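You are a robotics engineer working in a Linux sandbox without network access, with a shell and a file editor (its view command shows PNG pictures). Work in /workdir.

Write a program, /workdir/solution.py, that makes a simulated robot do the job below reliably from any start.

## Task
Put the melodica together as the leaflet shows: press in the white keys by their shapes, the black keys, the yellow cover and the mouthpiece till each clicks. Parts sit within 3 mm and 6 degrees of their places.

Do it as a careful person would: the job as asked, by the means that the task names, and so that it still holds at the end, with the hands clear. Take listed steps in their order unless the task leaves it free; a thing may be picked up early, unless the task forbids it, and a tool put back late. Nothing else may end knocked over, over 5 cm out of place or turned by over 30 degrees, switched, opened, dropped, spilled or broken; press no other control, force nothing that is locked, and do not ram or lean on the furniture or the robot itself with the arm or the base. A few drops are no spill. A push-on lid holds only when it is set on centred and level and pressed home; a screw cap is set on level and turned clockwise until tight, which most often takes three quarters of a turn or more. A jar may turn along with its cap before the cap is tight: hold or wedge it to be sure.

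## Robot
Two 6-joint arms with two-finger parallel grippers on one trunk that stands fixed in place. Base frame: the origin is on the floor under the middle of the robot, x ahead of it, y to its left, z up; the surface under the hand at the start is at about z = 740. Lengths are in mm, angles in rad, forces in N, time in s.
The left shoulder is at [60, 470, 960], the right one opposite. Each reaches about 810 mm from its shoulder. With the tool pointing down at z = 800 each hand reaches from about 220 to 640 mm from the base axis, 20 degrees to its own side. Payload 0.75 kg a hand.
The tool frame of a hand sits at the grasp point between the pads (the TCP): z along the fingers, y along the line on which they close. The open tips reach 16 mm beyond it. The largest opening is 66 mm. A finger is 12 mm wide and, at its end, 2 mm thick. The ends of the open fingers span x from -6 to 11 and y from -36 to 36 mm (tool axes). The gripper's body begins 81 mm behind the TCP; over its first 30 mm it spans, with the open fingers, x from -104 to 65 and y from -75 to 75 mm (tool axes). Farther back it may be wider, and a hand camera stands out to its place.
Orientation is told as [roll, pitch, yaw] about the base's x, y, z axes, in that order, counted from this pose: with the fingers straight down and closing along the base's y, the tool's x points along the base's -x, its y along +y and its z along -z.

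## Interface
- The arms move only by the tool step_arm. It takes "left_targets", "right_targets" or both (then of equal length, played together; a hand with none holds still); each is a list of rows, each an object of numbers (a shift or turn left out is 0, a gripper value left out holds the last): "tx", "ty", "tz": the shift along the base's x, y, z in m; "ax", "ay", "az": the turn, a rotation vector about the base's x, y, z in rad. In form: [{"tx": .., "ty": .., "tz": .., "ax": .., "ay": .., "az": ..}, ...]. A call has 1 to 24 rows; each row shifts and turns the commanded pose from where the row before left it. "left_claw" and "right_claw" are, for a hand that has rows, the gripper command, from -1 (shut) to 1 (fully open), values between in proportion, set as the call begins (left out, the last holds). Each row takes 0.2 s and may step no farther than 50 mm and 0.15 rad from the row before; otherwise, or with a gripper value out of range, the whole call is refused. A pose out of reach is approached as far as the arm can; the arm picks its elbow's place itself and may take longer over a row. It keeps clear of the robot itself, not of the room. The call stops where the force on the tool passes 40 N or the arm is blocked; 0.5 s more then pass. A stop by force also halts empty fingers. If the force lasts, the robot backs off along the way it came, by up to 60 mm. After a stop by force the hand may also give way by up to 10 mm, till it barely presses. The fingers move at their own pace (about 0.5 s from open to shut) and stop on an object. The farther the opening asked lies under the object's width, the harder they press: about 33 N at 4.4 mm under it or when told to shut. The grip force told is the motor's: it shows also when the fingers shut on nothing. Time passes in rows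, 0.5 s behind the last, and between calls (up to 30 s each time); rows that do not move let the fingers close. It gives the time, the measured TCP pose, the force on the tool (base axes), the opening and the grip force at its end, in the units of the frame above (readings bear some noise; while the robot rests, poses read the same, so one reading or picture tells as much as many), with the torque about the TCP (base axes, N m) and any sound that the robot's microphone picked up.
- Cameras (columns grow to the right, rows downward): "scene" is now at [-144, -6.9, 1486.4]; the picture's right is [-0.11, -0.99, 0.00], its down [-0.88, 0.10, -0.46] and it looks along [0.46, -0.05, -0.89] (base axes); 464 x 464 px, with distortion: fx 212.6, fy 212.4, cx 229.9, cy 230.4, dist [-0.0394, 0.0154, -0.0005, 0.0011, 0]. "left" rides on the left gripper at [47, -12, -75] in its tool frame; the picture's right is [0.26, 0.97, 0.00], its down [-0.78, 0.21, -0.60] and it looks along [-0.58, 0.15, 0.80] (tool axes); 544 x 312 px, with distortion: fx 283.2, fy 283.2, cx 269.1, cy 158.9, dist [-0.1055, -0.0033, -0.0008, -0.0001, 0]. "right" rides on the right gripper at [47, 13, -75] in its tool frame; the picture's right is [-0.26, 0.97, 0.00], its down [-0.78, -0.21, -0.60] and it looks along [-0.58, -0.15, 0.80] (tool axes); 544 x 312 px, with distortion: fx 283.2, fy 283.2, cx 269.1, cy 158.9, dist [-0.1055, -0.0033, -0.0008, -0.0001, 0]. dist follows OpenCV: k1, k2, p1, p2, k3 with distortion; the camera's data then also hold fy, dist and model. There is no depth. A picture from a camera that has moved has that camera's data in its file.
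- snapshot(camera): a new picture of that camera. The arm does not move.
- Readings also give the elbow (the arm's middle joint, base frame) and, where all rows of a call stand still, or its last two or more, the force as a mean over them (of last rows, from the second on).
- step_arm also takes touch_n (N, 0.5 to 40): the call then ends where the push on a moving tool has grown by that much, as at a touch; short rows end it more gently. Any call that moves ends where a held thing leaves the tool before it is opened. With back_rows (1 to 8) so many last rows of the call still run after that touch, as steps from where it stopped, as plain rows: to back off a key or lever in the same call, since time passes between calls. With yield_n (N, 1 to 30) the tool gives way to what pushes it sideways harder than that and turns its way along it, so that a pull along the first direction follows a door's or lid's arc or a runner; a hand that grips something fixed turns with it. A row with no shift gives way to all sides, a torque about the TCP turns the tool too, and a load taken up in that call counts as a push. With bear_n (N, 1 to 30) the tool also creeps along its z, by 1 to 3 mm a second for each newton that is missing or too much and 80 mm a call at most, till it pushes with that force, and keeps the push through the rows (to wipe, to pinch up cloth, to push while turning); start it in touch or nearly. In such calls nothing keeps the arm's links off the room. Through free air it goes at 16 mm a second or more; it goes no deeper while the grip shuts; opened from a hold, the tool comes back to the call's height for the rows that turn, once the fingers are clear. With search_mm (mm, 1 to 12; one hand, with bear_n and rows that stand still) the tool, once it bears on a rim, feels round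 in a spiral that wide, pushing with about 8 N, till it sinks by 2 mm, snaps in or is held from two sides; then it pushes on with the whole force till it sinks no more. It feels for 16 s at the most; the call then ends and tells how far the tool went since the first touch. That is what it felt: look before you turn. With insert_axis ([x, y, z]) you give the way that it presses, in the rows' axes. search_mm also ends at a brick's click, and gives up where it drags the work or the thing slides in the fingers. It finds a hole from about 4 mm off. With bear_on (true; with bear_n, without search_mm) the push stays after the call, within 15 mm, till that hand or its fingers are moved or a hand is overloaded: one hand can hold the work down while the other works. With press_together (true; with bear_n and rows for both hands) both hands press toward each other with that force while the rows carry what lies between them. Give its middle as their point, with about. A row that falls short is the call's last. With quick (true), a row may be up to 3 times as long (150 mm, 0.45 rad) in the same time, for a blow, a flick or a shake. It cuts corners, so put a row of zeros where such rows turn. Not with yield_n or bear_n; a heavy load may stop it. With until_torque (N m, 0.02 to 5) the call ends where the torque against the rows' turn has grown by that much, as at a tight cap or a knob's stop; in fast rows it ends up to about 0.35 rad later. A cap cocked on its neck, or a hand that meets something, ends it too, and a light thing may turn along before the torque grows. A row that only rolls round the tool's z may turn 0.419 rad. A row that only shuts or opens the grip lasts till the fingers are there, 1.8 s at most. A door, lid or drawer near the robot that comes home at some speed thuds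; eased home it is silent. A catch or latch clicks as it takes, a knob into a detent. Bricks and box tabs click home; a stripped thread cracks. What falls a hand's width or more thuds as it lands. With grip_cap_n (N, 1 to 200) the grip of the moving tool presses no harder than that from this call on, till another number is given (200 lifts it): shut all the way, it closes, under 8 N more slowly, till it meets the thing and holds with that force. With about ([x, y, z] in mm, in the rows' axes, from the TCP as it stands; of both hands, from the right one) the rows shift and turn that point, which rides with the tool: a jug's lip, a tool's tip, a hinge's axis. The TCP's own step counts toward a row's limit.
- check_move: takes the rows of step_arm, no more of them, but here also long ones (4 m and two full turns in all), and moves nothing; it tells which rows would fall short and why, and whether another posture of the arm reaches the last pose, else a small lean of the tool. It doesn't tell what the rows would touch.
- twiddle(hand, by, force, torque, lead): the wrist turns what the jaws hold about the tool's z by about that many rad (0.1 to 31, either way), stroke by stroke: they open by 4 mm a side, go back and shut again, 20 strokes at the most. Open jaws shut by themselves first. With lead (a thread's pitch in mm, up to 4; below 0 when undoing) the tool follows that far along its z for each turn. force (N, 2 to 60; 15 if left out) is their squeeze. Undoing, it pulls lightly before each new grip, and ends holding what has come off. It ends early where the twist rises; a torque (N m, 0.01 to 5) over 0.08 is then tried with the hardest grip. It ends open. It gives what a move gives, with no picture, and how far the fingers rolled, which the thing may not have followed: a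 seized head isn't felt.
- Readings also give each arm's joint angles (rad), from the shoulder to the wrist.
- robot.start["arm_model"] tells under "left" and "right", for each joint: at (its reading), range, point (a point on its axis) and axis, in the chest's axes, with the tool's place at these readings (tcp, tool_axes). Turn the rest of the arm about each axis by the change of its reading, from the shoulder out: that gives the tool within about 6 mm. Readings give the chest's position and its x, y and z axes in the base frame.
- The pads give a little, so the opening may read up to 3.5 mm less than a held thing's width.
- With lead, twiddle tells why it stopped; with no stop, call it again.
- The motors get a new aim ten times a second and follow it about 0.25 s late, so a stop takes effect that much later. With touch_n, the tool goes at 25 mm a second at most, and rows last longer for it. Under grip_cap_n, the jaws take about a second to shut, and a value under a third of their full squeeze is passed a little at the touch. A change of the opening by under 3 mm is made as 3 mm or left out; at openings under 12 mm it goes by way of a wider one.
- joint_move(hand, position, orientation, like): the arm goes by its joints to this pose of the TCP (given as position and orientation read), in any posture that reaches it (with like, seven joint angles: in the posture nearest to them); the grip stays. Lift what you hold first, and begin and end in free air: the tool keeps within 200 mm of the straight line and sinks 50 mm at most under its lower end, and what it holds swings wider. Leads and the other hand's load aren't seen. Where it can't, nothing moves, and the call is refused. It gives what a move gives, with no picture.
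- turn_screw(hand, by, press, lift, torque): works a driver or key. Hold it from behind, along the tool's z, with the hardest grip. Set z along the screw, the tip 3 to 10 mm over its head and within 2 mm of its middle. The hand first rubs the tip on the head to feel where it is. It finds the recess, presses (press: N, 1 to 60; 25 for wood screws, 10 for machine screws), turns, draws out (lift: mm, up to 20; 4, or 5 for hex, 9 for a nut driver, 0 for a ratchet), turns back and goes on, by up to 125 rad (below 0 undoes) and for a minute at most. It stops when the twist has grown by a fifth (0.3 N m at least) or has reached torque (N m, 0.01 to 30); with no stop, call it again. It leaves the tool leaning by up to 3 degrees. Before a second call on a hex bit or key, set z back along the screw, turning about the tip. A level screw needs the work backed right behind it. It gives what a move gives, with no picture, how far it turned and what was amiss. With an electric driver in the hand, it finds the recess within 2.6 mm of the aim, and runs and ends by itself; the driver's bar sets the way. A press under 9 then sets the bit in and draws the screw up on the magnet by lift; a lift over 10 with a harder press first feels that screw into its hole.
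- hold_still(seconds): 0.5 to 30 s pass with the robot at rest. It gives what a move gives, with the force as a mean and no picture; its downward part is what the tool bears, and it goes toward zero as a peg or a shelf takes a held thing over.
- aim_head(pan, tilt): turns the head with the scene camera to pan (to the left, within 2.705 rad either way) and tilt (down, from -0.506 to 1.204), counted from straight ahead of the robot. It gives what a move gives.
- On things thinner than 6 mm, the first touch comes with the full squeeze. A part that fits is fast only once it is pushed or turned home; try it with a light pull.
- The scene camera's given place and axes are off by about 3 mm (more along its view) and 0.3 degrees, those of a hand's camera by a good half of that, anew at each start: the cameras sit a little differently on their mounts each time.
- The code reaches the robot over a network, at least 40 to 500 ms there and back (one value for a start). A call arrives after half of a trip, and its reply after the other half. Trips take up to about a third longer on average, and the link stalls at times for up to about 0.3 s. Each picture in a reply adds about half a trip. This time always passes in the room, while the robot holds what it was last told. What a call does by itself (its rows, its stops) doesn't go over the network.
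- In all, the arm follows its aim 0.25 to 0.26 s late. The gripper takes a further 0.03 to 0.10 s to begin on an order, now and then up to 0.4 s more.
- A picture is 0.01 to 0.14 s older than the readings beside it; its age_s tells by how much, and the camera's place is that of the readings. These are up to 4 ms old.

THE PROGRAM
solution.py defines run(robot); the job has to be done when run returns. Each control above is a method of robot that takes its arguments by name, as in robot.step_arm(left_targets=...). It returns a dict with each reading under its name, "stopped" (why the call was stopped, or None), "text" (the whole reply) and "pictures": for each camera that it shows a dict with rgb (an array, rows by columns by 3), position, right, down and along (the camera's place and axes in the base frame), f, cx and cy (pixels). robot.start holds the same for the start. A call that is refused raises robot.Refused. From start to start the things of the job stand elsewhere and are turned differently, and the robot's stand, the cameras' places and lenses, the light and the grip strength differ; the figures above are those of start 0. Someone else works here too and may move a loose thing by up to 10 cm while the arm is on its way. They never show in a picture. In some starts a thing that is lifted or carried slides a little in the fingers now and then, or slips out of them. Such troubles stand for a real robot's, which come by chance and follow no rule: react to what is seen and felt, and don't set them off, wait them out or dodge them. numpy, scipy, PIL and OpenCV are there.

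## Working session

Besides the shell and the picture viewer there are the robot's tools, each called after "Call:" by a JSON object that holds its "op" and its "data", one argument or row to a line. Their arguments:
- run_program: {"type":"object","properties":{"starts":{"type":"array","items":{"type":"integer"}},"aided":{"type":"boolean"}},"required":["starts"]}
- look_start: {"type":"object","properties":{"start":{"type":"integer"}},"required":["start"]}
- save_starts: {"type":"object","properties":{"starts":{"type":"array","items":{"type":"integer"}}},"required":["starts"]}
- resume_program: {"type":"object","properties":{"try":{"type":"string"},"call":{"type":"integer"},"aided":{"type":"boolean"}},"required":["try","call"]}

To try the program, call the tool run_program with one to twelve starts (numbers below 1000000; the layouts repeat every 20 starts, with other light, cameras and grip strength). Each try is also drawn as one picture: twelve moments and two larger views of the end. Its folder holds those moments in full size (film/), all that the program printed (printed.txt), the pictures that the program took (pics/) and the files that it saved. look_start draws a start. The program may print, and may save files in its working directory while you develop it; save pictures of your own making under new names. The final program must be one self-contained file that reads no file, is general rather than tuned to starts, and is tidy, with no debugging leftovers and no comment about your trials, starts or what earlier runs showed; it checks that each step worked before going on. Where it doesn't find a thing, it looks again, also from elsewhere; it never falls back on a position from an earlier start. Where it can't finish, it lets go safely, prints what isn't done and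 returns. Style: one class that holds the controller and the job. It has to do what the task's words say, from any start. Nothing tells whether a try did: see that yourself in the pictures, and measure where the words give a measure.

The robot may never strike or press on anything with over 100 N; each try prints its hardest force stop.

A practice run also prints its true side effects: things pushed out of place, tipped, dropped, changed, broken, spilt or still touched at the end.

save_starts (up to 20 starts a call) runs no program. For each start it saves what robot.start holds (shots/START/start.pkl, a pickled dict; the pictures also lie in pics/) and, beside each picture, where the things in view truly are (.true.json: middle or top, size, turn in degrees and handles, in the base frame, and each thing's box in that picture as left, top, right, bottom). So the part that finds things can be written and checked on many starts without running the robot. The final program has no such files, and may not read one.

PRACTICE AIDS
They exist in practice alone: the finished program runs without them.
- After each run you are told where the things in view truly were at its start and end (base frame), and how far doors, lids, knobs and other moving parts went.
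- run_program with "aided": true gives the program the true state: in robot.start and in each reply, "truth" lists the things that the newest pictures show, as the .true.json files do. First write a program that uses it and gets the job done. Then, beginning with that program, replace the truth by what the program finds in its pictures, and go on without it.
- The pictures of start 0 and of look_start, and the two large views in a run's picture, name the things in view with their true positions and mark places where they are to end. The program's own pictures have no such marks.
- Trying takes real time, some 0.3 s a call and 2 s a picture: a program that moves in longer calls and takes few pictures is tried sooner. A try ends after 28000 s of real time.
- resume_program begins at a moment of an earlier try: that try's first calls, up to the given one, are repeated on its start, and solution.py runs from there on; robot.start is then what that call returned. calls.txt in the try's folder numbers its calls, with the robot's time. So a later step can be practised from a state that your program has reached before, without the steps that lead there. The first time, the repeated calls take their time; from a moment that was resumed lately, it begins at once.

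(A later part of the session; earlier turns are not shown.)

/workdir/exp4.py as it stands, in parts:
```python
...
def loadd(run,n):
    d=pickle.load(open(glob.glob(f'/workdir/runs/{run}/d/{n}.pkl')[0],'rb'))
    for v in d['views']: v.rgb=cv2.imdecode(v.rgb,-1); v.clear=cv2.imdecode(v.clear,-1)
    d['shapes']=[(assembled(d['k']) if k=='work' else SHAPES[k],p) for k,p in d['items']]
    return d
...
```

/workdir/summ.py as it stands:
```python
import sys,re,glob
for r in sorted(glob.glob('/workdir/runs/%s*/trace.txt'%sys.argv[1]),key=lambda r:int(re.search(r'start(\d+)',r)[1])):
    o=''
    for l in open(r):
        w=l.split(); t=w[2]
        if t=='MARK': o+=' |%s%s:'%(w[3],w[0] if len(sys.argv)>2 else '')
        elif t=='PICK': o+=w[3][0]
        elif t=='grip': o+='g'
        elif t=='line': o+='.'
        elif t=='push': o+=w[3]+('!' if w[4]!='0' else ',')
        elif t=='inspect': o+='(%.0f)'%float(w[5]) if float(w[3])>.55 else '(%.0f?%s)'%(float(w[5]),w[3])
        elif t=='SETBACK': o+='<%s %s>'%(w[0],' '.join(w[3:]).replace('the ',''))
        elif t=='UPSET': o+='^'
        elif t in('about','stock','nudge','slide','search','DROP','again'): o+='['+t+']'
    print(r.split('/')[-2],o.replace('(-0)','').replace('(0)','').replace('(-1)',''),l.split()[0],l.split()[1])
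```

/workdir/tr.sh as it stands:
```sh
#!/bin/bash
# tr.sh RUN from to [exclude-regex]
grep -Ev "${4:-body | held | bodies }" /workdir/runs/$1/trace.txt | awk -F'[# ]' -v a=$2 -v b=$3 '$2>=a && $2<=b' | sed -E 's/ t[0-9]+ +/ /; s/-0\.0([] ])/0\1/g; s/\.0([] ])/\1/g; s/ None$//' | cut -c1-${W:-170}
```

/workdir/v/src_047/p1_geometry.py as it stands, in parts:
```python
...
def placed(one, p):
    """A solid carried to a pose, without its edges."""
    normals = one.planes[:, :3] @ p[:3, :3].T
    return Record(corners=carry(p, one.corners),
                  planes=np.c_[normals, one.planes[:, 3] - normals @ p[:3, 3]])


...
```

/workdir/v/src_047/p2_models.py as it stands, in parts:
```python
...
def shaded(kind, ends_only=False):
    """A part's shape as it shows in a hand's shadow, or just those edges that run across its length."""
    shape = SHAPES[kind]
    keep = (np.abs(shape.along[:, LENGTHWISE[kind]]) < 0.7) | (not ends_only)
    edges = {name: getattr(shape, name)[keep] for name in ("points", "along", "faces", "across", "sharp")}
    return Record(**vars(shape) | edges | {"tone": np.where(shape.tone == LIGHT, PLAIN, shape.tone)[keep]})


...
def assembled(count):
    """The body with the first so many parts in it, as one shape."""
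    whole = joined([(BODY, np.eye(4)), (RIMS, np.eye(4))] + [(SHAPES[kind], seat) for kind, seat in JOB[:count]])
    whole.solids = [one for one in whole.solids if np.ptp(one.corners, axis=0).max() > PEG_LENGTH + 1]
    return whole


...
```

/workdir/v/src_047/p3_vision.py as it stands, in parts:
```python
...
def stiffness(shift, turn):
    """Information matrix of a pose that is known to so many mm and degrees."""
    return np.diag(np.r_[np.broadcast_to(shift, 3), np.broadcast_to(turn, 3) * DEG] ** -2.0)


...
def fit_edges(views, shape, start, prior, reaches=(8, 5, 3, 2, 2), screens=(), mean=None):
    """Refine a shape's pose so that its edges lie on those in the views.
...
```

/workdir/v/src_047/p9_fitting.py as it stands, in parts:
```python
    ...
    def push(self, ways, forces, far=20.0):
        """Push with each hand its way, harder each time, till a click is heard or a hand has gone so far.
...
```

Call:
{"op": "run_program", "data": {
  "starts": [301,305,308,311,312,313,314,315,316,317,318,319]
}}

```text
start 301: the program ran to its end; ended at 1778 s after 1259 calls; force stops 0; side effects: none; picture: runs/047_start301/film.png
truly, at the start (base frame, mm): melodica body middle [453.0, -18.0, 758.0], turned -90.0 degrees; white melodica key middle [329.0, -365.0, 758.0], turned -91.0 degrees; white melodica key middle [417.0, -183.0, 750.0], turned -90.0 degrees; white melodica key middle [470.0, -321.0, 758.0], turned -91.0 degrees; white melodica key middle [335.0, -430.0, 758.0], turned -95.0 degrees; white melodica key middle [330.0, -275.0, 758.0], turned -91.0 degrees; white melodica key middle [469.0, -366.0, 758.0], turned -91.0 degrees; white melodica key middle [471.0, -231.0, 758.0], turned -91.0 degrees; white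 melodica key middle [330.0, -320.0, 758.0], turned -91.0 degrees; white melodica key middle [620.0, -394.0, 750.0], turned 146.0 degrees; white melodica key middle [470.0, -276.0, 758.0], turned -91.0 degrees; black melodica key middle [428.0, 423.0, 763.0], turned -95.0 degrees; black melodica key middle [424.0, 378.0, 763.0], turned -95.0 degrees; black melodica key middle [420.0, 334.0, 763.0], turned -95.0 degrees; black melodica key middle [435.0, 196.0, 745.0], turned 5.0 degrees; black melodica key middle [557.0, 439.0, 749.0], turned 84.0 degrees
truly, at the end (base frame, mm): melodica body middle [445.0, -6.0, 758.0], turned -91.0 degrees; white melodica key middle [436.0, -60.0, 765.0], turned -91.0 degrees; white melodica key middle [437.0, 4.0, 766.0], turned -91.0 degrees; white melodica key middle [435.0, -103.0, 765.0], turned -91.0 degrees; white melodica key middle [439.0, 90.0, 765.0], turned -91.0 degrees; white melodica key middle [439.0, 69.0, 765.0], turned -91.0 degrees; white melodica key middle [437.0, -17.0, 766.0], turned -91.0 degrees; white melodica key middle [438.0, 47.0, 765.0], turned -91.0 degrees; white melodica key middle [438.0, 26.0, 766.0], turned -91.0 degrees; white melodica key middle [435.0, -81.0, 766.0], turned -91.0 degrees; white melodica key middle [436.0, -39.0, 766.0], turned -91.0 degrees; black melodica key middle [462.0, 79.0, 770.0], turned -91.0 degrees; black melodica key middle [458.0, -71.0, 770.0], turned -91.0 degrees; black melodica key middle [458.0, -93.0, 770.0], turned -91.0 degrees; black melodica key middle [462.0, 58.0, 770.0], turned -91.0 degrees; black melodica key middle [461.0, 15.0, 770.0], turned -91.0 degrees
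All parts are in place.

start 305: the program ran to its end; ended at 1690 s after 1191 calls; force stops 1, the hardest at 40 N; side effects: none; picture: runs/047_start305/film.png
truly, at the start (base frame, mm): melodica body middle [422.0, 69.0, 758.0], turned 96.0 degrees; white melodica key middle [352.0, -384.0, 758.0], turned -85.0 degrees; white melodica key middle [340.0, -249.0, 758.0], turned -85.0 degrees; white melodica key middle [487.0, -326.0, 758.0], turned -85.0 degrees; white melodica key middle [356.0, -429.0, 758.0], turned -85.0 degrees; white melodica key middle [243.0, -312.0, 750.0], turned 0.0 degrees; white melodica key middle [491.0, -371.0, 758.0], turned -85.0 degrees; white melodica key middle [479.0, -237.0, 758.0], turned -85.0 degrees; white melodica key middle [348.0, -339.0, 758.0], turned -85.0 degrees; white melodica key middle [335.0, -527.0, 750.0], turned 75.0 degrees; white melodica key middle [483.0, -282.0, 758.0], turned -85.0 degrees; black melodica key middle [446.0, 420.0, 745.0], turned -162.0 degrees; black melodica key middle [285.0, 335.0, 745.0], turned -40.0 degrees; black melodica key middle [562.0, 302.0, 763.0], turned -63.0 degrees; black melodica key middle [611.0, 280.0, 750.0], turned 32.0 degrees; black melodica key middle [574.0, 433.0, 750.0], turned 147.0 degrees
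truly, at the end (base frame, mm): melodica body middle [409.0, 60.0, 758.0], turned 95.0 degrees; white melodica key middle [419.0, 29.0, 766.0], turned 95.0 degrees; white melodica key middle [422.0, -14.0, 765.0], turned 95.0 degrees; white melodica key middle [420.0, 7.0, 765.0], turned 95.0 degrees; white melodica key middle [412.0, 115.0, 766.0], turned 95.0 degrees; white melodica key middle [410.0, 136.0, 766.0], turned 95.0 degrees; white melodica key middle [417.0, 50.0, 766.0], turned 95.0 degrees; white melodica key middle [414.0, 93.0, 766.0], turned 95.0 degrees; white melodica key middle [424.0, -35.0, 766.0], turned 95.0 degrees; white melodica key middle [416.0, 72.0, 766.0], turned 95.0 degrees; white melodica key middle [409.0, 157.0, 766.0], turned 95.0 degrees; black melodica key middle [388.0, 123.0, 770.0], turned 95.0 degrees; black melodica key middle [400.0, -27.0, 770.0], turned 95.0 degrees; black melodica key middle [387.0, 145.0, 770.0], turned 95.0 degrees; black melodica key middle [392.0, 81.0, 770.0], turned 95.0 degrees; black melodica key middle [398.0, -5.0, 770.0], turned 95.0 degrees
All parts are in place.

start 308: the program ran to its end; ended at 1511 s after 1012 calls; force stops 0; side effects: none; picture: runs/047_start308/film.png
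truly, at the start (base frame, mm): melodica body middle [453.0, -18.0, 758.0], turned -90.0 degrees; white melodica key middle [311.0, -391.0, 758.0], turned -84.0 degrees; white melodica key middle [297.0, -257.0, 758.0], turned -84.0 degrees; white melodica key middle [472.0, -327.0, 759.0], turned 101.0 degrees; white melodica key middle [399.0, -547.0, 750.0], turned 92.0 degrees; white melodica key middle [302.0, -302.0, 758.0], turned -84.0 degrees; white melodica key middle [451.0, -377.0, 758.0], turned -84.0 degrees; white melodica key middle [437.0, -243.0, 758.0], turned -84.0 degrees; white melodica key middle [288.0, -357.0, 758.0], turned -85.0 degrees; white melodica key middle [592.0, -461.0, 750.0], turned -157.0 degrees; white melodica key middle [441.0, -288.0, 758.0], turned -84.0 degrees; black melodica key middle [396.0, 466.0, 745.0], turned 126.0 degrees; black melodica key middle [364.0, 355.0, 745.0], turned -36.0 degrees; black melodica key middle [435.0, 295.0, 763.0], turned -90.0 degrees; black melodica key middle [460.0, 219.0, 747.0], turned -90.0 degrees; black melodica key middle [646.0, 447.0, 745.0], turned -128.0 degrees
truly, at the end (base frame, mm): melodica body middle [442.0, -15.0, 758.0], turned -90.0 degrees; white melodica key middle [434.0, -69.0, 766.0], turned -90.0 degrees; white melodica key middle [433.0, 60.0, 765.0], turned -90.0 degrees; white melodica key middle [434.0, -48.0, 765.0], turned -90.0 degrees; white melodica key middle [434.0, 17.0, 766.0], turned -90.0 degrees; white melodica key middle [434.0, -91.0, 766.0], turned -90.0 degrees; white melodica key middle [434.0, -26.0, 766.0], turned -90.0 degrees; white melodica key middle [434.0, 38.0, 766.0], turned -90.0 degrees; white melodica key middle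 [433.0, 81.0, 766.0], turned -90.0 degrees; white melodica key middle [434.0, -5.0, 766.0], turned -90.0 degrees; white melodica key middle [434.0, -112.0, 765.0], turned -90.0 degrees; black melodica key middle [457.0, 6.0, 770.0], turned -90.0 degrees; black melodica key middle [457.0, -15.0, 770.0], turned -90.0 degrees; black melodica key middle [456.0, 49.0, 770.0], turned -90.0 degrees; black melodica key middle [457.0, -80.0, 770.0], turned -90.0 degrees; black melodica key middle [457.0, -37.0, 770.0], turned -90.0 degrees
All parts are in place.

start 311: the program ran to its end; ended at 1661 s after 1159 calls; force stops 2, the hardest at 40 N; side effects: none; picture: runs/047_start311/film.png
truly, at the start (base frame, mm): melodica body middle [414.0, -108.0, 758.0], turned 90.0 degrees; white melodica key middle [348.0, -478.0, 758.0], turned -90.0 degrees; white melodica key middle [240.0, -331.0, 750.0], turned -174.0 degrees; white melodica key middle [537.0, -427.0, 756.0], turned -93.0 degrees; white melodica key middle [388.0, -620.0, 750.0], turned 130.0 degrees; white melodica key middle [348.0, -388.0, 758.0], turned -90.0 degrees; white melodica key middle [488.0, -478.0, 758.0], turned -90.0 degrees; white melodica key middle [422.0, -290.0, 750.0], turned -91.0 degrees; white melodica key middle [348.0, -433.0, 758.0], turned -90.0 degrees; white melodica key middle [488.0, -523.0, 758.0], turned -90.0 degrees; white melodica key middle [488.0, -388.0, 758.0], turned -90.0 degrees; black melodica key middle [387.0, 328.0, 748.0], turned 178.0 degrees; black melodica key middle [314.0, 242.0, 745.0], turned 98.0 degrees; black melodica key middle [433.0, 204.0, 763.0], turned -92.0 degrees; black melodica key middle [407.0, 147.0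, 761.0], turned 104.0 degrees; black melodica key middle [525.0, 364.0, 745.0], turned -51.0 degrees
truly, at the end (base frame, mm): melodica body middle [418.0, -114.0, 758.0], turned 89.0 degrees; white melodica key middle [426.0, -60.0, 765.0], turned 89.0 degrees; white melodica key middle [426.0, -39.0, 766.0], turned 89.0 degrees; white melodica key middle [425.0, -82.0, 766.0], turned 89.0 degrees; white melodica key middle [423.0, -211.0, 765.0], turned 89.0 degrees; white melodica key middle [425.0, -103.0, 766.0], turned 89.0 degrees; white melodica key middle [424.0, -125.0, 766.0], turned 89.0 degrees; white melodica key middle [427.0, -17.0, 766.0], turned 89.0 degrees; white melodica key middle [424.0, -146.0, 766.0], turned 89.0 degrees; white melodica key middle [423.0, -189.0, 765.0], turned 89.0 degrees; white melodica key middle [424.0, -168.0, 766.0], turned 89.0 degrees; black melodica key middle [402.0, -114.0, 770.0], turned 89.0 degrees; black melodica key middle [402.0, -92.0, 771.0], turned 89.0 degrees; black melodica key middle [400.0, -200.0, 770.0], turned 89.0 degrees; black melodica key middle [403.0, -49.0, 770.0], turned 89.0 degrees; black melodica key middle [401.0, -178.0, 770.0], turned 89.0 degrees
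All parts are in place.

start 312: the program ran to its end; ended at 1553 s after 954 calls; force stops 0; side effects: none; picture: runs/047_start312/film.png
truly, at the start (base frame, mm): melodica body middle [466.0, -67.0, 758.0], turned -91.0 degrees; white melodica key middle [332.0, -405.0, 758.0], turned -91.0 degrees; white melodica key middle [335.0, -270.0, 758.0], turned -91.0 degrees; white melodica key middle [522.0, -357.0, 756.0], turned -92.0 degrees; white melodica key middle [332.0, -450.0, 758.0], turned -91.0 degrees; white melodica key middle [334.0, -315.0, 758.0], turned -91.0 degrees; white melodica key middle [492.0, -424.0, 759.0], turned 86.0 degrees; white melodica key middle [475.0, -273.0, 758.0], turned -91.0 degrees; white melodica key middle [333.0, -360.0, 758.0], turned -91.0 degrees; white melodica key middle [432.0, -548.0, 750.0], turned -139.0 degrees; white melodica key middle [474.0, -318.0, 758.0], turned -91.0 degrees; black melodica key middle [491.0, 374.0, 763.0], turned -88.0 degrees; black melodica key middle [492.0, 329.0, 763.0], turned -88.0 degrees; black melodica key middle [354.0, 275.0, 745.0], turned 25.0 degrees; black melodica key middle [385.0, 169.0, 745.0], turned 86.0 degrees; black melodica key middle [587.0, 377.0, 763.0], turned -88.0 degrees
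truly, at the end (base frame, mm): melodica body middle [452.0, -66.0, 758.0], turned -90.0 degrees; white melodica key middle [445.0, -120.0, 765.0], turned -90.0 degrees; white melodica key middle [444.0, -77.0, 766.0], turned -90.0 degrees; white melodica key middle [444.0, -98.0, 766.0], turned -90.0 degrees; white melodica key middle [445.0, 31.0, 765.0], turned -90.0 degrees; white melodica key middle [444.0, -141.0, 766.0], turned -90.0 degrees; white melodica key middle [444.0, -55.0, 765.0], turned -90.0 degrees; white melodica key middle [445.0, -12.0, 766.0], turned -90.0 degrees; white melodica key middle [445.0, -34.0, 766.0], turned -90.0 degrees; white melodica key middle [445.0, 9.0, 766.0], turned -90.0 degrees; white melodica key middle [444.0, -163.0, 765.0], turned -90.0 degrees; black melodica key middle [468.0, -45.0, 770.0], turned -90.0 degrees; black melodica key middle [467.0, -152.0, 770.0], turned -90.0 degrees; black melodica key middle [467.0, -88.0, 770.0], turned -90.0 degrees; black melodica key middle [467.0, -66.0, 770.0], turned -90.0 degrees; black melodica key middle [468.0, 20.0, 771.0], turned -90.0 degrees
All parts are in place.

start 313: the program ran to its end; ended at 1339 s after 1055 calls; force stops 0; side effects: none; picture: runs/047_start313/film.png
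truly, at the start (base frame, mm): melodica body middle [497.0, -35.0, 758.0], turned -85.0 degrees; white melodica key middle [322.0, -357.0, 758.0], turned -89.0 degrees; white melodica key middle [319.0, -222.0, 758.0], turned -89.0 degrees; white melodica key middle [461.0, -309.0, 758.0], turned -89.0 degrees; white melodica key middle [358.0, -528.0, 750.0], turned -155.0 degrees; white melodica key middle [320.0, -267.0, 758.0], turned -89.0 degrees; white melodica key middle [462.0, -354.0, 758.0], turned -89.0 degrees; white melodica key middle [459.0, -219.0, 758.0], turned -89.0 degrees; white melodica key middle [321.0, -312.0, 758.0], turned -89.0 degrees; white melodica key middle [586.0, -525.0, 750.0], turned -111.0 degrees; white melodica key middle [460.0, -264.0, 758.0], turned -89.0 degrees; black melodica key middle [341.0, 394.0, 745.0], turned -27.0 degrees; black melodica key middle [464.0, 288.0, 763.0], turned -77.0 degrees; black melodica key middle [366.0, 264.0, 745.0], turned 175.0 degrees; black melodica key middle [512.0, 233.0, 750.0], turned -166.0 degrees; black melodica key middle [600.0, 420.0, 745.0], turned 90.0 degrees
truly, at the end (base frame, mm): melodica body middle [504.0, -38.0, 758.0], turned -84.0 degrees; white melodica key middle [485.0, 58.0, 766.0], turned -84.0 degrees; white melodica key middle [495.0, -28.0, 766.0], turned -84.0 degrees; white melodica key middle [507.0, -135.0, 766.0], turned -84.0 degrees; white melodica key middle [492.0, -7.0, 765.0], turned -84.0 degrees; white melodica key middle [488.0, 36.0, 766.0], turned -84.0 degrees; white melodica key middle [505.0, -113.0, 766.0], turned -84.0 degrees; white melodica key middle [490.0, 15.0, 766.0], turned -84.0 degrees; white melodica key middle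 [502.0, -92.0, 765.0], turned -84.0 degrees; white melodica key middle [497.0, -49.0, 766.0], turned -84.0 degrees; white melodica key middle [500.0, -71.0, 766.0], turned -84.0 degrees; black melodica key middle [517.0, -15.0, 770.0], turned -84.0 degrees; black melodica key middle [509.0, 49.0, 770.0], turned -84.0 degrees; black melodica key middle [512.0, 28.0, 770.0], turned -84.0 degrees; black melodica key middle [522.0, -57.0, 770.0], turned -84.0 degrees; black melodica key middle [520.0, -36.0, 770.0], turned -84.0 degrees
All parts are in place.

start 314: the program ran to its end; ended at 1537 s after 1026 calls; force stops 0; side effects: none; picture: runs/047_start314/film.png
truly, at the start (base frame, mm): melodica body middle [403.0, -118.0, 758.0], turned -90.0 degrees; white melodica key middle [305.0, -468.0, 758.0], turned -85.0 degrees; white melodica key middle [294.0, -333.0, 758.0], turned -85.0 degrees; white melodica key middle [543.0, -415.0, 750.0], turned 7.0 degrees; white melodica key middle [317.0, -614.0, 750.0], turned -152.0 degrees; white melodica key middle [297.0, -378.0, 758.0], turned -85.0 degrees; white melodica key middle [445.0, -456.0, 758.0], turned -85.0 degrees; white melodica key middle [433.0, -321.0, 758.0], turned -85.0 degrees; white melodica key middle [301.0, -423.0, 758.0], turned -85.0 degrees; white melodica key middle [421.0, -522.0, 758.0], turned 130.0 degrees; white melodica key middle [437.0, -366.0, 758.0], turned -85.0 degrees; black melodica key middle [407.0, 323.0, 763.0], turned -85.0 degrees; black melodica key middle [411.0, 278.0, 763.0], turned -85.0 degrees; black melodica key middle [302.0, 170.0, 745.0], turned 13.0 degrees; black melodica key middle [380.0, 87.0, 745.0], turned 150.0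 degrees; black melodica key middle [471.0, 356.0, 749.0], turned 95.0 degrees
truly, at the end (base frame, mm): melodica body middle [400.0, -115.0, 758.0], turned -90.0 degrees; white melodica key middle [392.0, -169.0, 766.0], turned -90.0 degrees; white melodica key middle [392.0, -126.0, 765.0], turned -90.0 degrees; white melodica key middle [392.0, -212.0, 765.0], turned -90.0 degrees; white melodica key middle [393.0, -18.0, 766.0], turned -90.0 degrees; white melodica key middle [392.0, -190.0, 766.0], turned -90.0 degrees; white melodica key middle [393.0, -104.0, 766.0], turned -90.0 degrees; white melodica key middle [393.0, -61.0, 765.0], turned -90.0 degrees; white melodica key middle [393.0, -83.0, 765.0], turned -90.0 degrees; white melodica key middle [393.0, -40.0, 765.0], turned -90.0 degrees; white melodica key middle [392.0, -147.0, 766.0], turned -90.0 degrees; black melodica key middle [416.0, -51.0, 770.0], turned -90.0 degrees; black melodica key middle [415.0, -180.0, 770.0], turned -90.0 degrees; black melodica key middle [416.0, -115.0, 770.0], turned -90.0 degrees; black melodica key middle [416.0, -94.0, 770.0], turned -90.0 degrees; black melodica key middle [415.0, -137.0, 770.0], turned -90.0 degrees
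All parts are in place.

start 315: the program ran to its end; ended at 1953 s after 1149 calls; force stops 0; side effects: none; picture: runs/047_start315/film.png
truly, at the start (base frame, mm): melodica body middle [414.0, 70.0, 758.0], turned -96.0 degrees; white melodica key middle [331.0, -352.0, 758.0], turned -91.0 degrees; white melodica key middle [346.0, -178.0, 750.0], turned -100.0 degrees; white melodica key middle [472.0, -310.0, 758.0], turned -91.0 degrees; white melodica key middle [329.0, -397.0, 758.0], turned -91.0 degrees; white melodica key middle [333.0, -262.0, 758.0], turned -91.0 degrees; white melodica key middle [470.0, -355.0, 758.0], turned -91.0 degrees; white melodica key middle [474.0, -221.0, 758.0], turned -91.0 degrees; white melodica key middle [332.0, -307.0, 758.0], turned -91.0 degrees; white melodica key middle [476.0, -481.0, 750.0], turned -85.0 degrees; white melodica key middle [473.0, -266.0, 758.0], turned -91.0 degrees; black melodica key middle [385.0, 339.0, 763.0], turned -90.0 degrees; black melodica key middle [385.0, 294.0, 763.0], turned -90.0 degrees; black melodica key middle [385.0, 249.0, 763.0], turned -90.0 degrees; black melodica key middle [504.0, 444.0, 745.0], turned -35.0 degrees; black melodica key middle [481.0, 339.0, 763.0], turned -90.0 degrees
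truly, at the end (base frame, mm): melodica body middle [422.0, 77.0, 758.0], turned -95.0 degrees; white melodica key middle [422.0, 174.0, 766.0], turned -95.0 degrees; white melodica key middle [420.0, 152.0, 766.0], turned -95.0 degrees; white melodica key middle [407.0, -19.0, 766.0], turned -95.0 degrees; white melodica key middle [417.0, 109.0, 765.0], turned -95.0 degrees; white melodica key middle [414.0, 67.0, 766.0], turned -95.0 degrees; white melodica key middle [408.0, 2.0, 766.0], turned -95.0 degrees; white melodica key middle [419.0, 131.0, 766.0], turned -95.0 degrees; white melodica key middle [410.0, 24.0, 766.0], turned -95.0 degrees; white melodica key middle [415.0, 88.0, 766.0], turned -95.0 degrees; white melodica key middle [412.0, 45.0, 766.0], turned -95.0 degrees; black melodica key middle [430.0, -10.0, 770.0], turned -95.0 degrees; black melodica key middle [436.0, 54.0, 770.0], turned -95.0 degrees; black melodica key middle [439.0, 97.0, 770.0], turned -95.0 degrees; black melodica key middle [442.0, 140.0, 770.0], turned -95.0 degrees; black melodica key middle [433.0, 11.0, 770.0], turned -95.0 degrees
All parts are in place.

start 316: the program ran to its end; ended at 1878 s after 1287 calls; force stops 0; side effects: none; picture: runs/047_start316/film.png
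truly, at the start (base frame, mm): melodica body middle [493.0, -29.0, 758.0], turned 73.0 degrees; white melodica key middle [392.0, -413.0, 758.0], turned -88.0 degrees; white melodica key middle [388.0, -278.0, 758.0], turned -88.0 degrees; white melodica key middle [530.0, -364.0, 758.0], turned -88.0 degrees; white melodica key middle [496.0, -564.0, 750.0], turned 4.0 degrees; white melodica key middle [389.0, -323.0, 758.0], turned -88.0 degrees; white melodica key middle [532.0, -409.0, 758.0], turned -88.0 degrees; white melodica key middle [556.0, -272.0, 758.0], turned -96.0 degrees; white melodica key middle [391.0, -368.0, 758.0], turned -88.0 degrees; white melodica key middle [591.0, -509.0, 751.0], turned -88.0 degrees; white melodica key middle [529.0, -319.0, 758.0], turned -88.0 degrees; black melodica key middle [476.0, 426.0, 745.0], turned -23.0 degrees; black melodica key middle [472.0, 287.0, 763.0], turned -92.0 degrees; black melodica key middle [470.0, 242.0, 763.0], turned -92.0 degrees; black melodica key middle [469.0, 197.0, 763.0], turned -92.0 degrees; black melodica key middle [690.0, 245.0, 745.0], turned -50.0 degrees
truly, at the end (base frame, mm): melodica body middle [479.0, -32.0, 758.0], turned 74.0 degrees; white melodica key middle [477.0, -65.0, 765.0], turned 74.0 degrees; white melodica key middle [483.0, -44.0, 766.0], turned 74.0 degrees; white melodica key middle [471.0, -85.0, 766.0], turned 74.0 degrees; white melodica key middle [459.0, -127.0, 765.0], turned 74.0 degrees; white melodica key middle [465.0, -106.0, 765.0], turned 74.0 degrees; white melodica key middle [506.0, 39.0, 766.0], turned 74.0 degrees; white melodica key middle [494.0, -3.0, 766.0], turned 74.0 degrees; white melodica key middle [500.0, 18.0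, 766.0], turned 74.0 degrees; white melodica key middle [488.0, -23.0, 766.0], turned 74.0 degrees; white melodica key middle [512.0, 60.0, 766.0], turned 74.0 degrees; black melodica key middle [464.0, -27.0, 770.0], turned 74.0 degrees; black melodica key middle [458.0, -48.0, 770.0], turned 74.0 degrees; black melodica key middle [441.0, -110.0, 770.0], turned 74.0 degrees; black melodica key middle [446.0, -89.0, 770.0], turned 74.0 degrees; hinge cover middle [432.0, -19.0, 776.0], turned -106.0 degrees
All parts are in place.

start 317: the program ran to its end; ended at 1364 s after 1020 calls; force stops 0; side effects: none; picture: runs/047_start317/film.png
truly, at the start (base frame, mm): melodica body middle [403.0, -18.0, 758.0], turned -90.0 degrees; white melodica key middle [276.0, -392.0, 758.0], turned -93.0 degrees; white melodica key middle [283.0, -258.0, 758.0], turned -93.0 degrees; white melodica key middle [418.0, -355.0, 758.0], turned -93.0 degrees; white melodica key middle [294.0, -479.0, 754.0], turned -93.0 degrees; white melodica key middle [280.0, -302.0, 758.0], turned -93.0 degrees; white melodica key middle [415.0, -400.0, 758.0], turned -93.0 degrees; white melodica key middle [422.0, -265.0, 758.0], turned -93.0 degrees; white melodica key middle [278.0, -347.0, 758.0], turned -93.0 degrees; white melodica key middle [579.0, -436.0, 750.0], turned -68.0 degrees; white melodica key middle [420.0, -310.0, 758.0], turned -93.0 degrees; black melodica key middle [278.0, 478.0, 745.0], turned 168.0 degrees; black melodica key middle [401.0, 317.0, 763.0], turned -90.0 degrees; black melodica key middle [362.0, 281.0, 750.0], turned -180.0 degrees; black melodica key middle [434.0, 202.0, 750.0], turned -90.0 degrees; black melodica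 key middle [602.0, 409.0, 745.0], turned 64.0 degrees
truly, at the end (base frame, mm): melodica body middle [380.0, -21.0, 758.0], turned -90.0 degrees; white melodica key middle [372.0, -75.0, 765.0], turned -90.0 degrees; white melodica key middle [373.0, 54.0, 766.0], turned -90.0 degrees; white melodica key middle [372.0, -117.0, 765.0], turned -90.0 degrees; white melodica key middle [372.0, 76.0, 765.0], turned -90.0 degrees; white melodica key middle [372.0, -96.0, 766.0], turned -90.0 degrees; white melodica key middle [372.0, -32.0, 766.0], turned -90.0 degrees; white melodica key middle [372.0, 33.0, 765.0], turned -90.0 degrees; white melodica key middle [372.0, 11.0, 766.0], turned -90.0 degrees; white melodica key middle [372.0, -10.0, 765.0], turned -90.0 degrees; white melodica key middle [372.0, -53.0, 765.0], turned -90.0 degrees; black melodica key middle [395.0, -21.0, 770.0], turned -90.0 degrees; black melodica key middle [395.0, 65.0, 770.0], turned -90.0 degrees; black melodica key middle [395.0, 44.0, 770.0], turned -90.0 degrees; black melodica key middle [395.0, -85.0, 771.0], turned -90.0 degrees; black melodica key middle [395.0, -42.0, 770.0], turned -90.0 degrees
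All parts are in place.

start 318: the program ran to its end; ended at 1572 s after 1020 calls; force stops 0; side effects: none; picture: runs/047_start318/film.png
truly, at the start (base frame, mm): melodica body middle [425.0, -47.0, 758.0], turned 84.0 degrees; white melodica key middle [317.0, -436.0, 758.0], turned 102.0 degrees; white melodica key middle [326.0, -243.0, 758.0], turned -95.0 degrees; white melodica key middle [458.0, -344.0, 758.0], turned -95.0 degrees; white melodica key middle [355.0, -517.0, 750.0], turned 119.0 degrees; white melodica key middle [295.0, -285.0, 758.0], turned 96.0 degrees; white melodica key middle [433.0, -386.0, 758.0], turned 77.0 degrees; white melodica key middle [466.0, -255.0, 758.0], turned -95.0 degrees; white melodica key middle [318.0, -332.0, 758.0], turned -95.0 degrees; white melodica key middle [597.0, -405.0, 750.0], turned -39.0 degrees; white melodica key middle [462.0, -300.0, 758.0], turned -95.0 degrees; black melodica key middle [572.0, 490.0, 745.0], turned -96.0 degrees; black melodica key middle [419.0, 368.0, 763.0], turned 112.0 degrees; black melodica key middle [429.0, 310.0, 763.0], turned -103.0 degrees; black melodica key middle [462.0, 177.0, 745.0], turned 98.0 degrees; black melodica key middle [660.0, 458.0, 745.0], turned 83.0 degrees
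truly, at the end (base frame, mm): melodica body middle [413.0, -64.0, 758.0], turned 84.0 degrees; white melodica key middle [426.0, -12.0, 766.0], turned 84.0 degrees; white melodica key middle [419.0, -76.0, 766.0], turned 84.0 degrees; white melodica key middle [424.0, -33.0, 766.0], turned 84.0 degrees; white melodica key middle [417.0, -97.0, 765.0], turned 84.0 degrees; white melodica key middle [429.0, 10.0, 765.0], turned 84.0 degrees; white melodica key middle [413.0, -140.0, 766.0], turned 84.0 degrees; white melodica key middle [431.0, 31.0, 766.0], turned 84.0 degrees; white melodica key middle [410.0, -161.0, 765.0], turned 84.0 degrees; white melodica key middle [422.0, -54.0, 766.0], turned 84.0 degrees; white melodica key middle [415.0, -119.0, 765.0], turned 84.0 degrees; black melodica key middle [391.0, -127.0, 770.0], turned 84.0 degrees; black melodica key middle [389.0, -148.0, 770.0], turned 84.0 degrees; black melodica key middle [398.0, -63.0, 770.0], turned 84.0 degrees; black melodica key middle [400.0, -41.0, 770.0], turned 84.0 degrees; black melodica key middle [405.0, 1.0, 770.0], turned 84.0 degrees
All parts are in place.

start 319: the program ran to its end; ended at 1428 s after 1099 calls; force stops 1, the hardest at 40 N; side effects: none; picture: runs/047_start319/film.png
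truly, at the start (base frame, mm): melodica body middle [452.0, 28.0, 758.0], turned -70.0 degrees; white melodica key middle [292.0, -387.0, 758.0], turned -95.0 degrees; white melodica key middle [322.0, -259.0, 758.0], turned -89.0 degrees; white melodica key middle [435.0, -353.0, 758.0], turned -95.0 degrees; white melodica key middle [369.0, -502.0, 750.0], turned -92.0 degrees; white melodica key middle [299.0, -297.0, 758.0], turned -95.0 degrees; white melodica key middle [431.0, -398.0, 758.0], turned -95.0 degrees; white melodica key middle [454.0, -190.0, 750.0], turned 87.0 degrees; white melodica key middle [296.0, -342.0, 758.0], turned -95.0 degrees; white melodica key middle [614.0, -477.0, 750.0], turned -59.0 degrees; white melodica key middle [439.0, -308.0, 758.0], turned -95.0 degrees; black melodica key middle [310.0, 425.0, 745.0], turned -116.0 degrees; black melodica key middle [426.0, 326.0, 763.0], turned -89.0 degrees; black melodica key middle [427.0, 281.0, 763.0], turned -89.0 degrees; black melodica key middle [428.0, 236.0, 763.0], turned -89.0 degrees; black melodica key middle [538.0, 374.0, 763.0], turned 129.0 degrees
truly, at the end (base frame, mm): melodica body middle [438.0, 34.0, 758.0], turned -72.0 degrees; white melodica key middle [421.0, 62.0, 766.0], turned -72.0 degrees; white melodica key middle [427.0, 42.0, 766.0], turned -72.0 degrees; white melodica key middle [460.0, -60.0, 766.0], turned -72.0 degrees; white melodica key middle [447.0, -19.0, 765.0], turned -72.0 degrees; white melodica key middle [434.0, 22.0, 766.0], turned -72.0 degrees; white melodica key middle [453.0, -40.0, 766.0], turned -72.0 degrees; white melodica key middle [440.0, 1.0, 766.0], turned -72.0 degrees; white melodica key middle [401.0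, 124.0, 766.0], turned -72.0 degrees; white melodica key middle [407.0, 103.0, 766.0], turned -72.0 degrees; white melodica key middle [414.0, 83.0, 766.0], turned -72.0 degrees; black melodica key middle [459.0, 18.0, 770.0], turned -72.0 degrees; black melodica key middle [446.0, 59.0, 770.0], turned -72.0 degrees; black melodica key middle [433.0, 100.0, 770.0], turned -72.0 degrees; black melodica key middle [426.0, 121.0, 770.0], turned -72.0 degrees; black melodica key middle [453.0, 39.0, 770.0], turned -72.0 degrees
All parts are in place.
```

```bash
cd /workdir; python summ.py 047 x | cut -c1-2500 | sed -E 's/\|([0-9]|1[0-6])#[0-9]+:[A-Za-z]g+\.*[0-9,()]*![0-9()-]*( |$)//g'; for d in runs/047_* runs/042_* runs/040_*; do echo -n "$(basename $d):$(grep -c '^heard.*snap' $d/texts.txt) "; done; echo; cat runs/047_*/texts.txt runs/042_*/texts.txt | grep '^heard' | sort | uniq -c
```

```text
047_start301 [stock] |9#522:R<#530 part is not where it was> |9#530:[about][search]Rg..7,12,(6)12! |14#851:b<#856 part is not where it was> |14#856:[about][search]bgg.......7,(5)12!(1) |15#958:[search][stock]bgg..7,(4)12! |17#1175:cg..7,(2)12!(1) |18#1217:mg..7,12! #1257 t1771
047_start305 [stock] |12#745:bg..12!(4)12,17,(1) |17#1086:cg...7,(1)12,17!(1) |18#1131:mgg..7,12,12,^17,^23!(1) #1189 t1683
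047_start308 [stock] |0#127:L<#128 there is no way for right hand> |0#128:[about]Lgg..7,(6)12! |16#839:[nudge]g[about]bgg..7,12,12,(6)12! |17#924:cg...7,(2)12!(1) |18#965:mg.....7,12,12,17! #1010 t1504
047_start311 [stock] |0#122:Lg...7,12,..7,12,17,(6)12! |7#370:[slide][again]Lg..7,12,(6)12! |10#521:bg<#544 part is not where it was> |10#544:g<#570 part was not made out in fingers> |10#570:[about]bgg............7,12! |16#921:[nudge]g[about]bgg.................7,(4)12! |17#1037:cg..7,..7,(2)12!(1) |18#1083:[slide][again]mgg.7,12,^12,^17! #1157 t1652
047_start312 [stock] |8#422:M<#430 part is not where it was> |8#430:[about]Mg...12! |12#587:bg..7,12,(1) |17#868:cg...7,12!(2) |18#914:mg..7,12! #952 t1543
047_start313 [stock] |16#866:b<#874 left hand was stopped> |16#874:[about]bgg..7,(5)12! |17#941:cg..7,12,(1)12,17,23!(1) |18#986:[slide][again]mg....7,12,12,^17! #1052 t1331
047_start314 [stock] |11#580:b^<#582 left hand was stopped on its way> |11#582:[about]bgg..7,(5)12! |15#816:[slide][again]bgg..7,(4)12! |17#938:cg..7,(2)12!(1) |18#980:mg......7,12! #1024 t1530
047_start315 [stock] |0#126:Lgg<#155 fingers missed part> |0#155:g<#170 fingers missed part> |0#170:[about]Lgg..7,12,12,(8)12!(1) |7#548:Lg..7,12,.........7,12,17,...7,12,17,12,(7)12! |13#796:[slide][again]bg..7,(3)12! |16#948:[nudge]g[about]bgg......7,12,(6)12! |17#1041:cg..7,12,(2)12,17,23!(1) |18#1087:[slide][again]mg..7,12,12!(1) #1147 t1942
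047_start316 [stock] |14#854:[nudge]g<#867 fingers missed part> |14#867:[about]bggg..7,12! |15#943:b^<#953 left hand was stopped> |15#953:[about][nudge]g[about]bggg..............7,(-2)12! |16#1089:[nudge]g[about]bggg..7,(4)12! |17#1188:cg...7,(3)12!(1) |18#1228:mgg.7,12,^12,^17! #1283 t1869
047_start317 [stock] |17#939:cg....12,(2)12,17!(1) |18#980:mg..7,12! #1018 t1357
047_start318 [stock] |9#450:Rg...7,12,..7,12,17,12,(9)12! |17#918:cg..7,12,(2)12!(1) |18#964:mgg..7,12! #1018 t1564
047_start319 [stock] |3#247:Lgg....12,(10?0.50)[again](9?0.43)<#311 part did not stay in its seat> |3#311:[about][search]Lgg..7,12,(7)12! |13#730:bg..12,17,(6)[again](3)12! |16#913:[nudge]g^<#925 part slipped out of fingers> |16#925:[about]bgg.7,(5)12! |17#990:cg...7,12,(2)12! |18#1034:mg..7,12,12,^17,^23,(1)g7!(1) #1097 t1418
047_start301:19 047_start305:19 047_start308:19 047_start311:19 047_start312:19 047_start313:19 047_start314:19 047_start315:19 047_start316:19 047_start317:19 047_start318:19 047_start319:19 042_start200:18 042_start202:19 042_start203:19 042_start204:19 042_start206:18 042_start207:19 042_start209:19 042_start210:19 040_start101:19 040_start105:19 040_start108:19 040_start112:19 040_start113:19 040_start114:19 
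    378 heard: snap
```

```bash
cd /workdir && cat > t2.py <<'E'
import glob,re,sys
for d in sorted(sum((glob.glob(f'runs/{p}_*') for p in sys.argv[1:]),[])):
    off=None;k=None;ch=None;pk=None;push=[]
    for l in open(d+'/trace.txt'):
        w=l.split()
        if w[2]=='MARK': k=int(w[3])
        if w[2]=='PICK': pk=re.findall(r'\(\[[^)]*\)',l)[-1]
        if w[2]=='CHAIN': ch=(re.findall(r'\(\[[^)]*\)',l)or[''])[0]
        if w[2]=='off': off=[float(x) for x in re.findall(r'-?\d+\.\d+',l)[:3]];push=[]
        if w[2]=='push': push.append(w[3]+':'+w[7].strip(']'))
        if w[2]=='inspect' and off:
            if max(off[:2])>7.9 and k<17: print(d[-3:],w[0],'k',k,off,push,'->',w[3],w[5],w[6],'|',pk,ch)
            off=None
E
python t2.py 040 042 047 | sed 's/-0.0/0/g; s/0\.0 /0 /g' | cut -c1-170
```

```text
101 #164 k 0 [8.2, 8.4, 0.2] ['12:0.4'] -> 0.92 8.82 0.26 | ([0 -49.0 7.3] [0 0 -1.0]) ([0 -49.7 5.4] [0 0 -1.0])
101 #306 k 3 [8.7, 9.2, 0.64] ['12:-0.6'] -> 0.85 9.02 0.34 | ([0 -49.0 8.7] [0 0.3 -1.0]) ([-0.1 -49.7 8.0] [0 0.3 -1.0])
105 #602 k 9 [9.0, 8.5, 0.24] ['12:0.3'] -> 0.93 8.79 0.23 | ([2.7 31.3 7.3] [0 0 -1.0]) ([2.8 31.6 6.7] [0 -0.1 -1.0])
203 #170 k 0 [8.8, 8.9, 0.31] ['12:0.0'] -> 0.40 1.23 0.08 | ([0 -49.0 7.3] [0 0 -1.0]) ([-0.1 -49.5 6.8] [0 0 -1.0])
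206 #527 k 9 [8.4, 8.3, 0.55] ['12:0.5'] -> 0.92 8.48 0.12 | ([2.7 31.3 7.3] [0 0 -1.0]) ([2.9 32.3 6.1] [0 0 -1.0])
209 #226 k 0 [8.0, 9.1, 0.28] ['12:-0.6'] -> 0.93 8.33 0.41 | ([0 -49.0 7.3] [0 0 -1.0]) ([0 -50.2 5.4] [0 0 -1.0])
308 #507 k 9 [8.2, 8.2, 0.73] ['12:-0.7'] -> 0.91 7.64 0.12 | ([2.7 4.8 7.3] [0 0 -1.0]) ([2.9 4.9 5.9] [0 0 -1.0])
312 #167 k 0 [4.9, 8.2, 0.4] [] -> 0.88 8.18 0.26 | ([0 -49.0 8.7] [0 0.3 -1.0]) ([0.1 -49.3 9.6] [0 0.3 -1.0])
315 #405 k 3 [9.2, 9.1, 0.68] ['12:-0.7'] -> 0.81 8.97 0.61 | ([0 -49.0 7.3] [0 0 -1.0]) ([0 -47.5 6.5] [0 0 -1.0])
316 #586 k 9 [8.0, 8.4, 0.73] ['12:0.3'] -> 0.93 8.40 0.54 | ([2.7 49.0 8.7] [0 -0.3 -1.0]) ([2.8 49.7 7.3] [0 -0.2 -1.0])
317 #383 k 5 [5.1, 9.9, 0.28] [] -> 0.89 8.79 0.29 | ([0 4.8 4.7] [0 0 -1.0]) ([0 3.9 4.0] [0 0 -1.0])
318 #399 k 7 [8.0, 7.7, 0.62] ['12:-0.7'] -> 0.70 7.42 0.29 | ([-2.7 31.3 7.3] [0 0 -1.0]) ([-2.7 31.3 5.9] [0 0 -1.0])
319 #164 k 0 [8.3, 8.5, 0.4] ['12:0.4'] -> 0.93 8.95 0.31 | ([0 -49.0 7.3] [0 0 -1.0]) ([-0.1 -49.4 6.4] [0 0 -1.0])
319 #296 k 3 [8.5, 8.8, 0.93] ['12:0'] -> 0.50 9.95 0.95 | ([0 -49.0 7.3] [0 0 -1.0]) ([-0.1 -49.4 5.6] [0 0 -1.0])
319 #538 k 7 [7.6, 8.1, 0.36] ['12:-1.3'] -> 0.90 7.05 0.92 | ([0 -49.0 7.3] [0 0 -1.0]) ([0.1 -48.7 7.5] [0 0 -1.0])
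```

```bash
cd /workdir && W=190 ./tr.sh 047_start315 126 171 "rack|line|bodies| body " | cut -c1-190; W=190 ./tr.sh 047_start311 521 571 "rack|line|bodies| body |inspect" | cut -c1-190
```

```text
#126 stock
#126 MARK 0 cpu 22.64
#126 PICK L right [352.8 -179.6 750] [1 0 0] 10.88 ([-5.4 -49 6] [-1 0 0]) ([-2.7 13.6 7.3] [0 0 -1])
#129 take right 0.92 70 10.40 [0.2 -0.1 0.1 0.1 0.1 0.1]
#132 take right 0.87 150 19.39 [0 -0.2 0.4 -0.3 0.4 0.1]
#138 grip [0.2 -0.6 -0.8 0 0 0] 12.00 12.00
#140 held right 0.74 56 11.37 [-0.4 0 -0.1 -0.1 -1.1 0.2]
#140 CHAIN right 9.82 ([-4.7 -48.4 6] [-1 0 0]) ([-2.7 13.6 7.3] [0 0 -1])
#143 held right 0.81 58 12.66 [0.7 0.1 -0.4 -0.1 2.9 0.3]
#146 take left 0.68 117 6.14 [-0.7 -1.6 -0.1 0 0.1 -1.5]
#149 take left 0.66 238 8.70 [-0.8 -1.6 0.2 -0.1 0 -1.6]
#153 grip [-0.4 -0.6 -0.7 0 0.1 0.1] 9.40 14.85
#155 SETBACK the fingers missed the part
#155 MARK 0 cpu 25.82
#155 CHAIN right 9.88 ([-5.1 -49.1 6.2] [-1 0 0]) ([-2.7 13.6 7.3] [0 0 -1])
#157 held right 0.86 56 13.29 [0.2 0 0 -0.1 -0.4 0.1]
#160 take left 0.59 119 4.07 [-0.7 -2.1 0 0 0 -2.2]
#163 take left 0.63 197 7.89 [-0.9 -2.4 0.2 0 0.1 -2.6]
#168 grip [-0.2 0.2 0.3 0.3 0 -0.1] 9.40 14.85
#170 SETBACK the fingers missed the part
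#170 MARK 0 cpu 26.38
#521 MARK 10 cpu 48.10
#521 PICK black left [402.3 146.8 762.5] [-0.1 -0.3 1] 8.39 ([0 -24 2] [0 0.3 -1]) ([0 8.4 13.1] [0 -0.7 -0.7])
#524 take left 0.98 44 1.71 [2 1.2 0.9 -1.5 0.1 -0.2]
#527 take left 0.81 96 0.86 [0.5 0.8 0.9 -3.1 0.1 -0.8]
#531 grip [-0.1 -0.3 -0.4 0 0 0.3] 10.00 9.00
#533 held left 0.98 29 1.00 [0.6 0 -0.6 0.3 -0.1 -0.2]
#533 CHAIN left 7.82 ([0 -24.7 1.6] [0 0.3 -1]) ([0 8.4 13.1] [0 -0.7 -0.7])
#536 held left 0.78 40 0.11 [14.8 0 3.7 0 2 0]
#539 take right 0.61 64 0.77 [6.2 0.1 2.7 1 -5.1 0.2]
#542 take right 0.45 153 3.31 [7.5 0.2 4 1 -5.4 0.4]
#544 SETBACK the part is not where it was
#544 MARK 10 cpu 49.58
#544 CHAIN left 7.73 ([-0.1 -40 1.9] [0 0.2 -1]) ([0 0.3 13.1] [0 -0.7 -0.7])
#546 held left 0.84 38 1.89 [-0.2 0.1 -0.1 -0.1 0.9 0.1]
#549 take right 0.74 59 1.24 [6.7 0.1 2.4 1 -5.9 0.2]
#552 take right 0.58 132 5.37 [8.4 0 3.6 1 -5.8 0.3]
#556 grip [0.4 0.6 0.3 -0.1 0.1 0.1] 10.00 9.00
#559 held right 0.31 63 0.91 [-5.3 -0.2 -2.3 0.1 10.1 -0.4]
#559 CHAIN right 2.90 ([0 0.4 12.6] [0 -0.7 -0.7])
#564 held right 0.43 165 1.95 [1.1 0.1 0.5 -0.5 -0.5 -0.1]
#567 held right 0.27 262 1.01 [-4.2 0.2 5.4 -0.6 -0.3 0.1]
#570 held right 0.22 373 3.58 [-4.2 0.3 5.4 -0.6 -0.3 0.2]
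#570 SETBACK the part was not made out in the fingers
#570 MARK 10 cpu 56.27
```

```bash
cd /workdir && cat > t3.py <<'E'
from exp4 import *
import re
R=[]
def shares(d):
    kind,p=d['items'][0]; scr=[placed(o,d['body']) for o in assembled(d['k']).solids]
    return kind,{k:fit_edges(d['views'],shaded(k),p,stiffness(.5,.3),(3,2),scr).share for k in TAIL}
for run in sorted(glob.glob('runs/047_*'))+sorted(glob.glob('runs/042_*')):
    L=open(run+'/trace.txt').read().splitlines(); cnt=0
    for l in L:
        w=l.split()
        if w[2]=='MARK': k=int(w[3]);cnt=0
        if w[2]=='off' and k<10:
            cnt+=1
            if cnt<=2:
                kind,S=shares(loadd(run[5:],int(w[0][1:])))
                R.append((cnt,S[kind]-max(v for k_,v in S.items() if k_!=kind),run[-3:],w[0],kind,S[kind]))
for c in (1,2):
    A=sorted(r for r in R if r[0]==c); print(c,len(A),np.percentile([a[1] for a in A],[0,2,10,50,90]).round(2)); print([(round(a[1],2),*a[2:5],round(a[5],2)) for a in A[:5]])
for n in (132,140,143,146,149,163): print(n,shares(loadd('047_start315',n)))
E
python t3.py 2>&1 | sed 's/np.float64//g' | sed -E 's/([0-9]\.[0-9]{2})[0-9]+/\1/g'
```

```text
1 203 [0.05 0.06 0.09 0.16 0.28]
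[((0.05), '210', '#334', 'M', (0.82)), ((0.05), '312', '#238', 'R', (0.54)), ((0.05), '203', '#417', 'L', (0.68)), ((0.06), '202', '#375', 'M', (0.73)), ((0.06), '206', '#292', 'M', (0.78))]
2 203 [-0.    0.05  0.09  0.16  0.29]
[((-0.0), '316', '#192', 'M', (0.75)), ((0.04), '315', '#501', 'M', (0.83)), ((0.04), '202', '#378', 'M', (0.65)), ((0.05), '318', '#296', 'M', (0.76)), ((0.05), '308', '#229', 'M', (0.8))]
132 ('L', {'L': (0.84), 'M': (0.84), 'R': (0.83)})
140 ('L', {'L': (0.74), 'M': (0.74), 'R': (0.71)})
143 ('L', {'L': (0.83), 'M': (0.83), 'R': (0.80)})
146 ('L', {'L': (0.67), 'M': (0.89), 'R': (0.76)})
149 ('L', {'L': (0.63), 'M': (0.86), 'R': (0.71)})
163 ('L', {'L': (0.64), 'M': (0.86), 'R': (0.71)})
```

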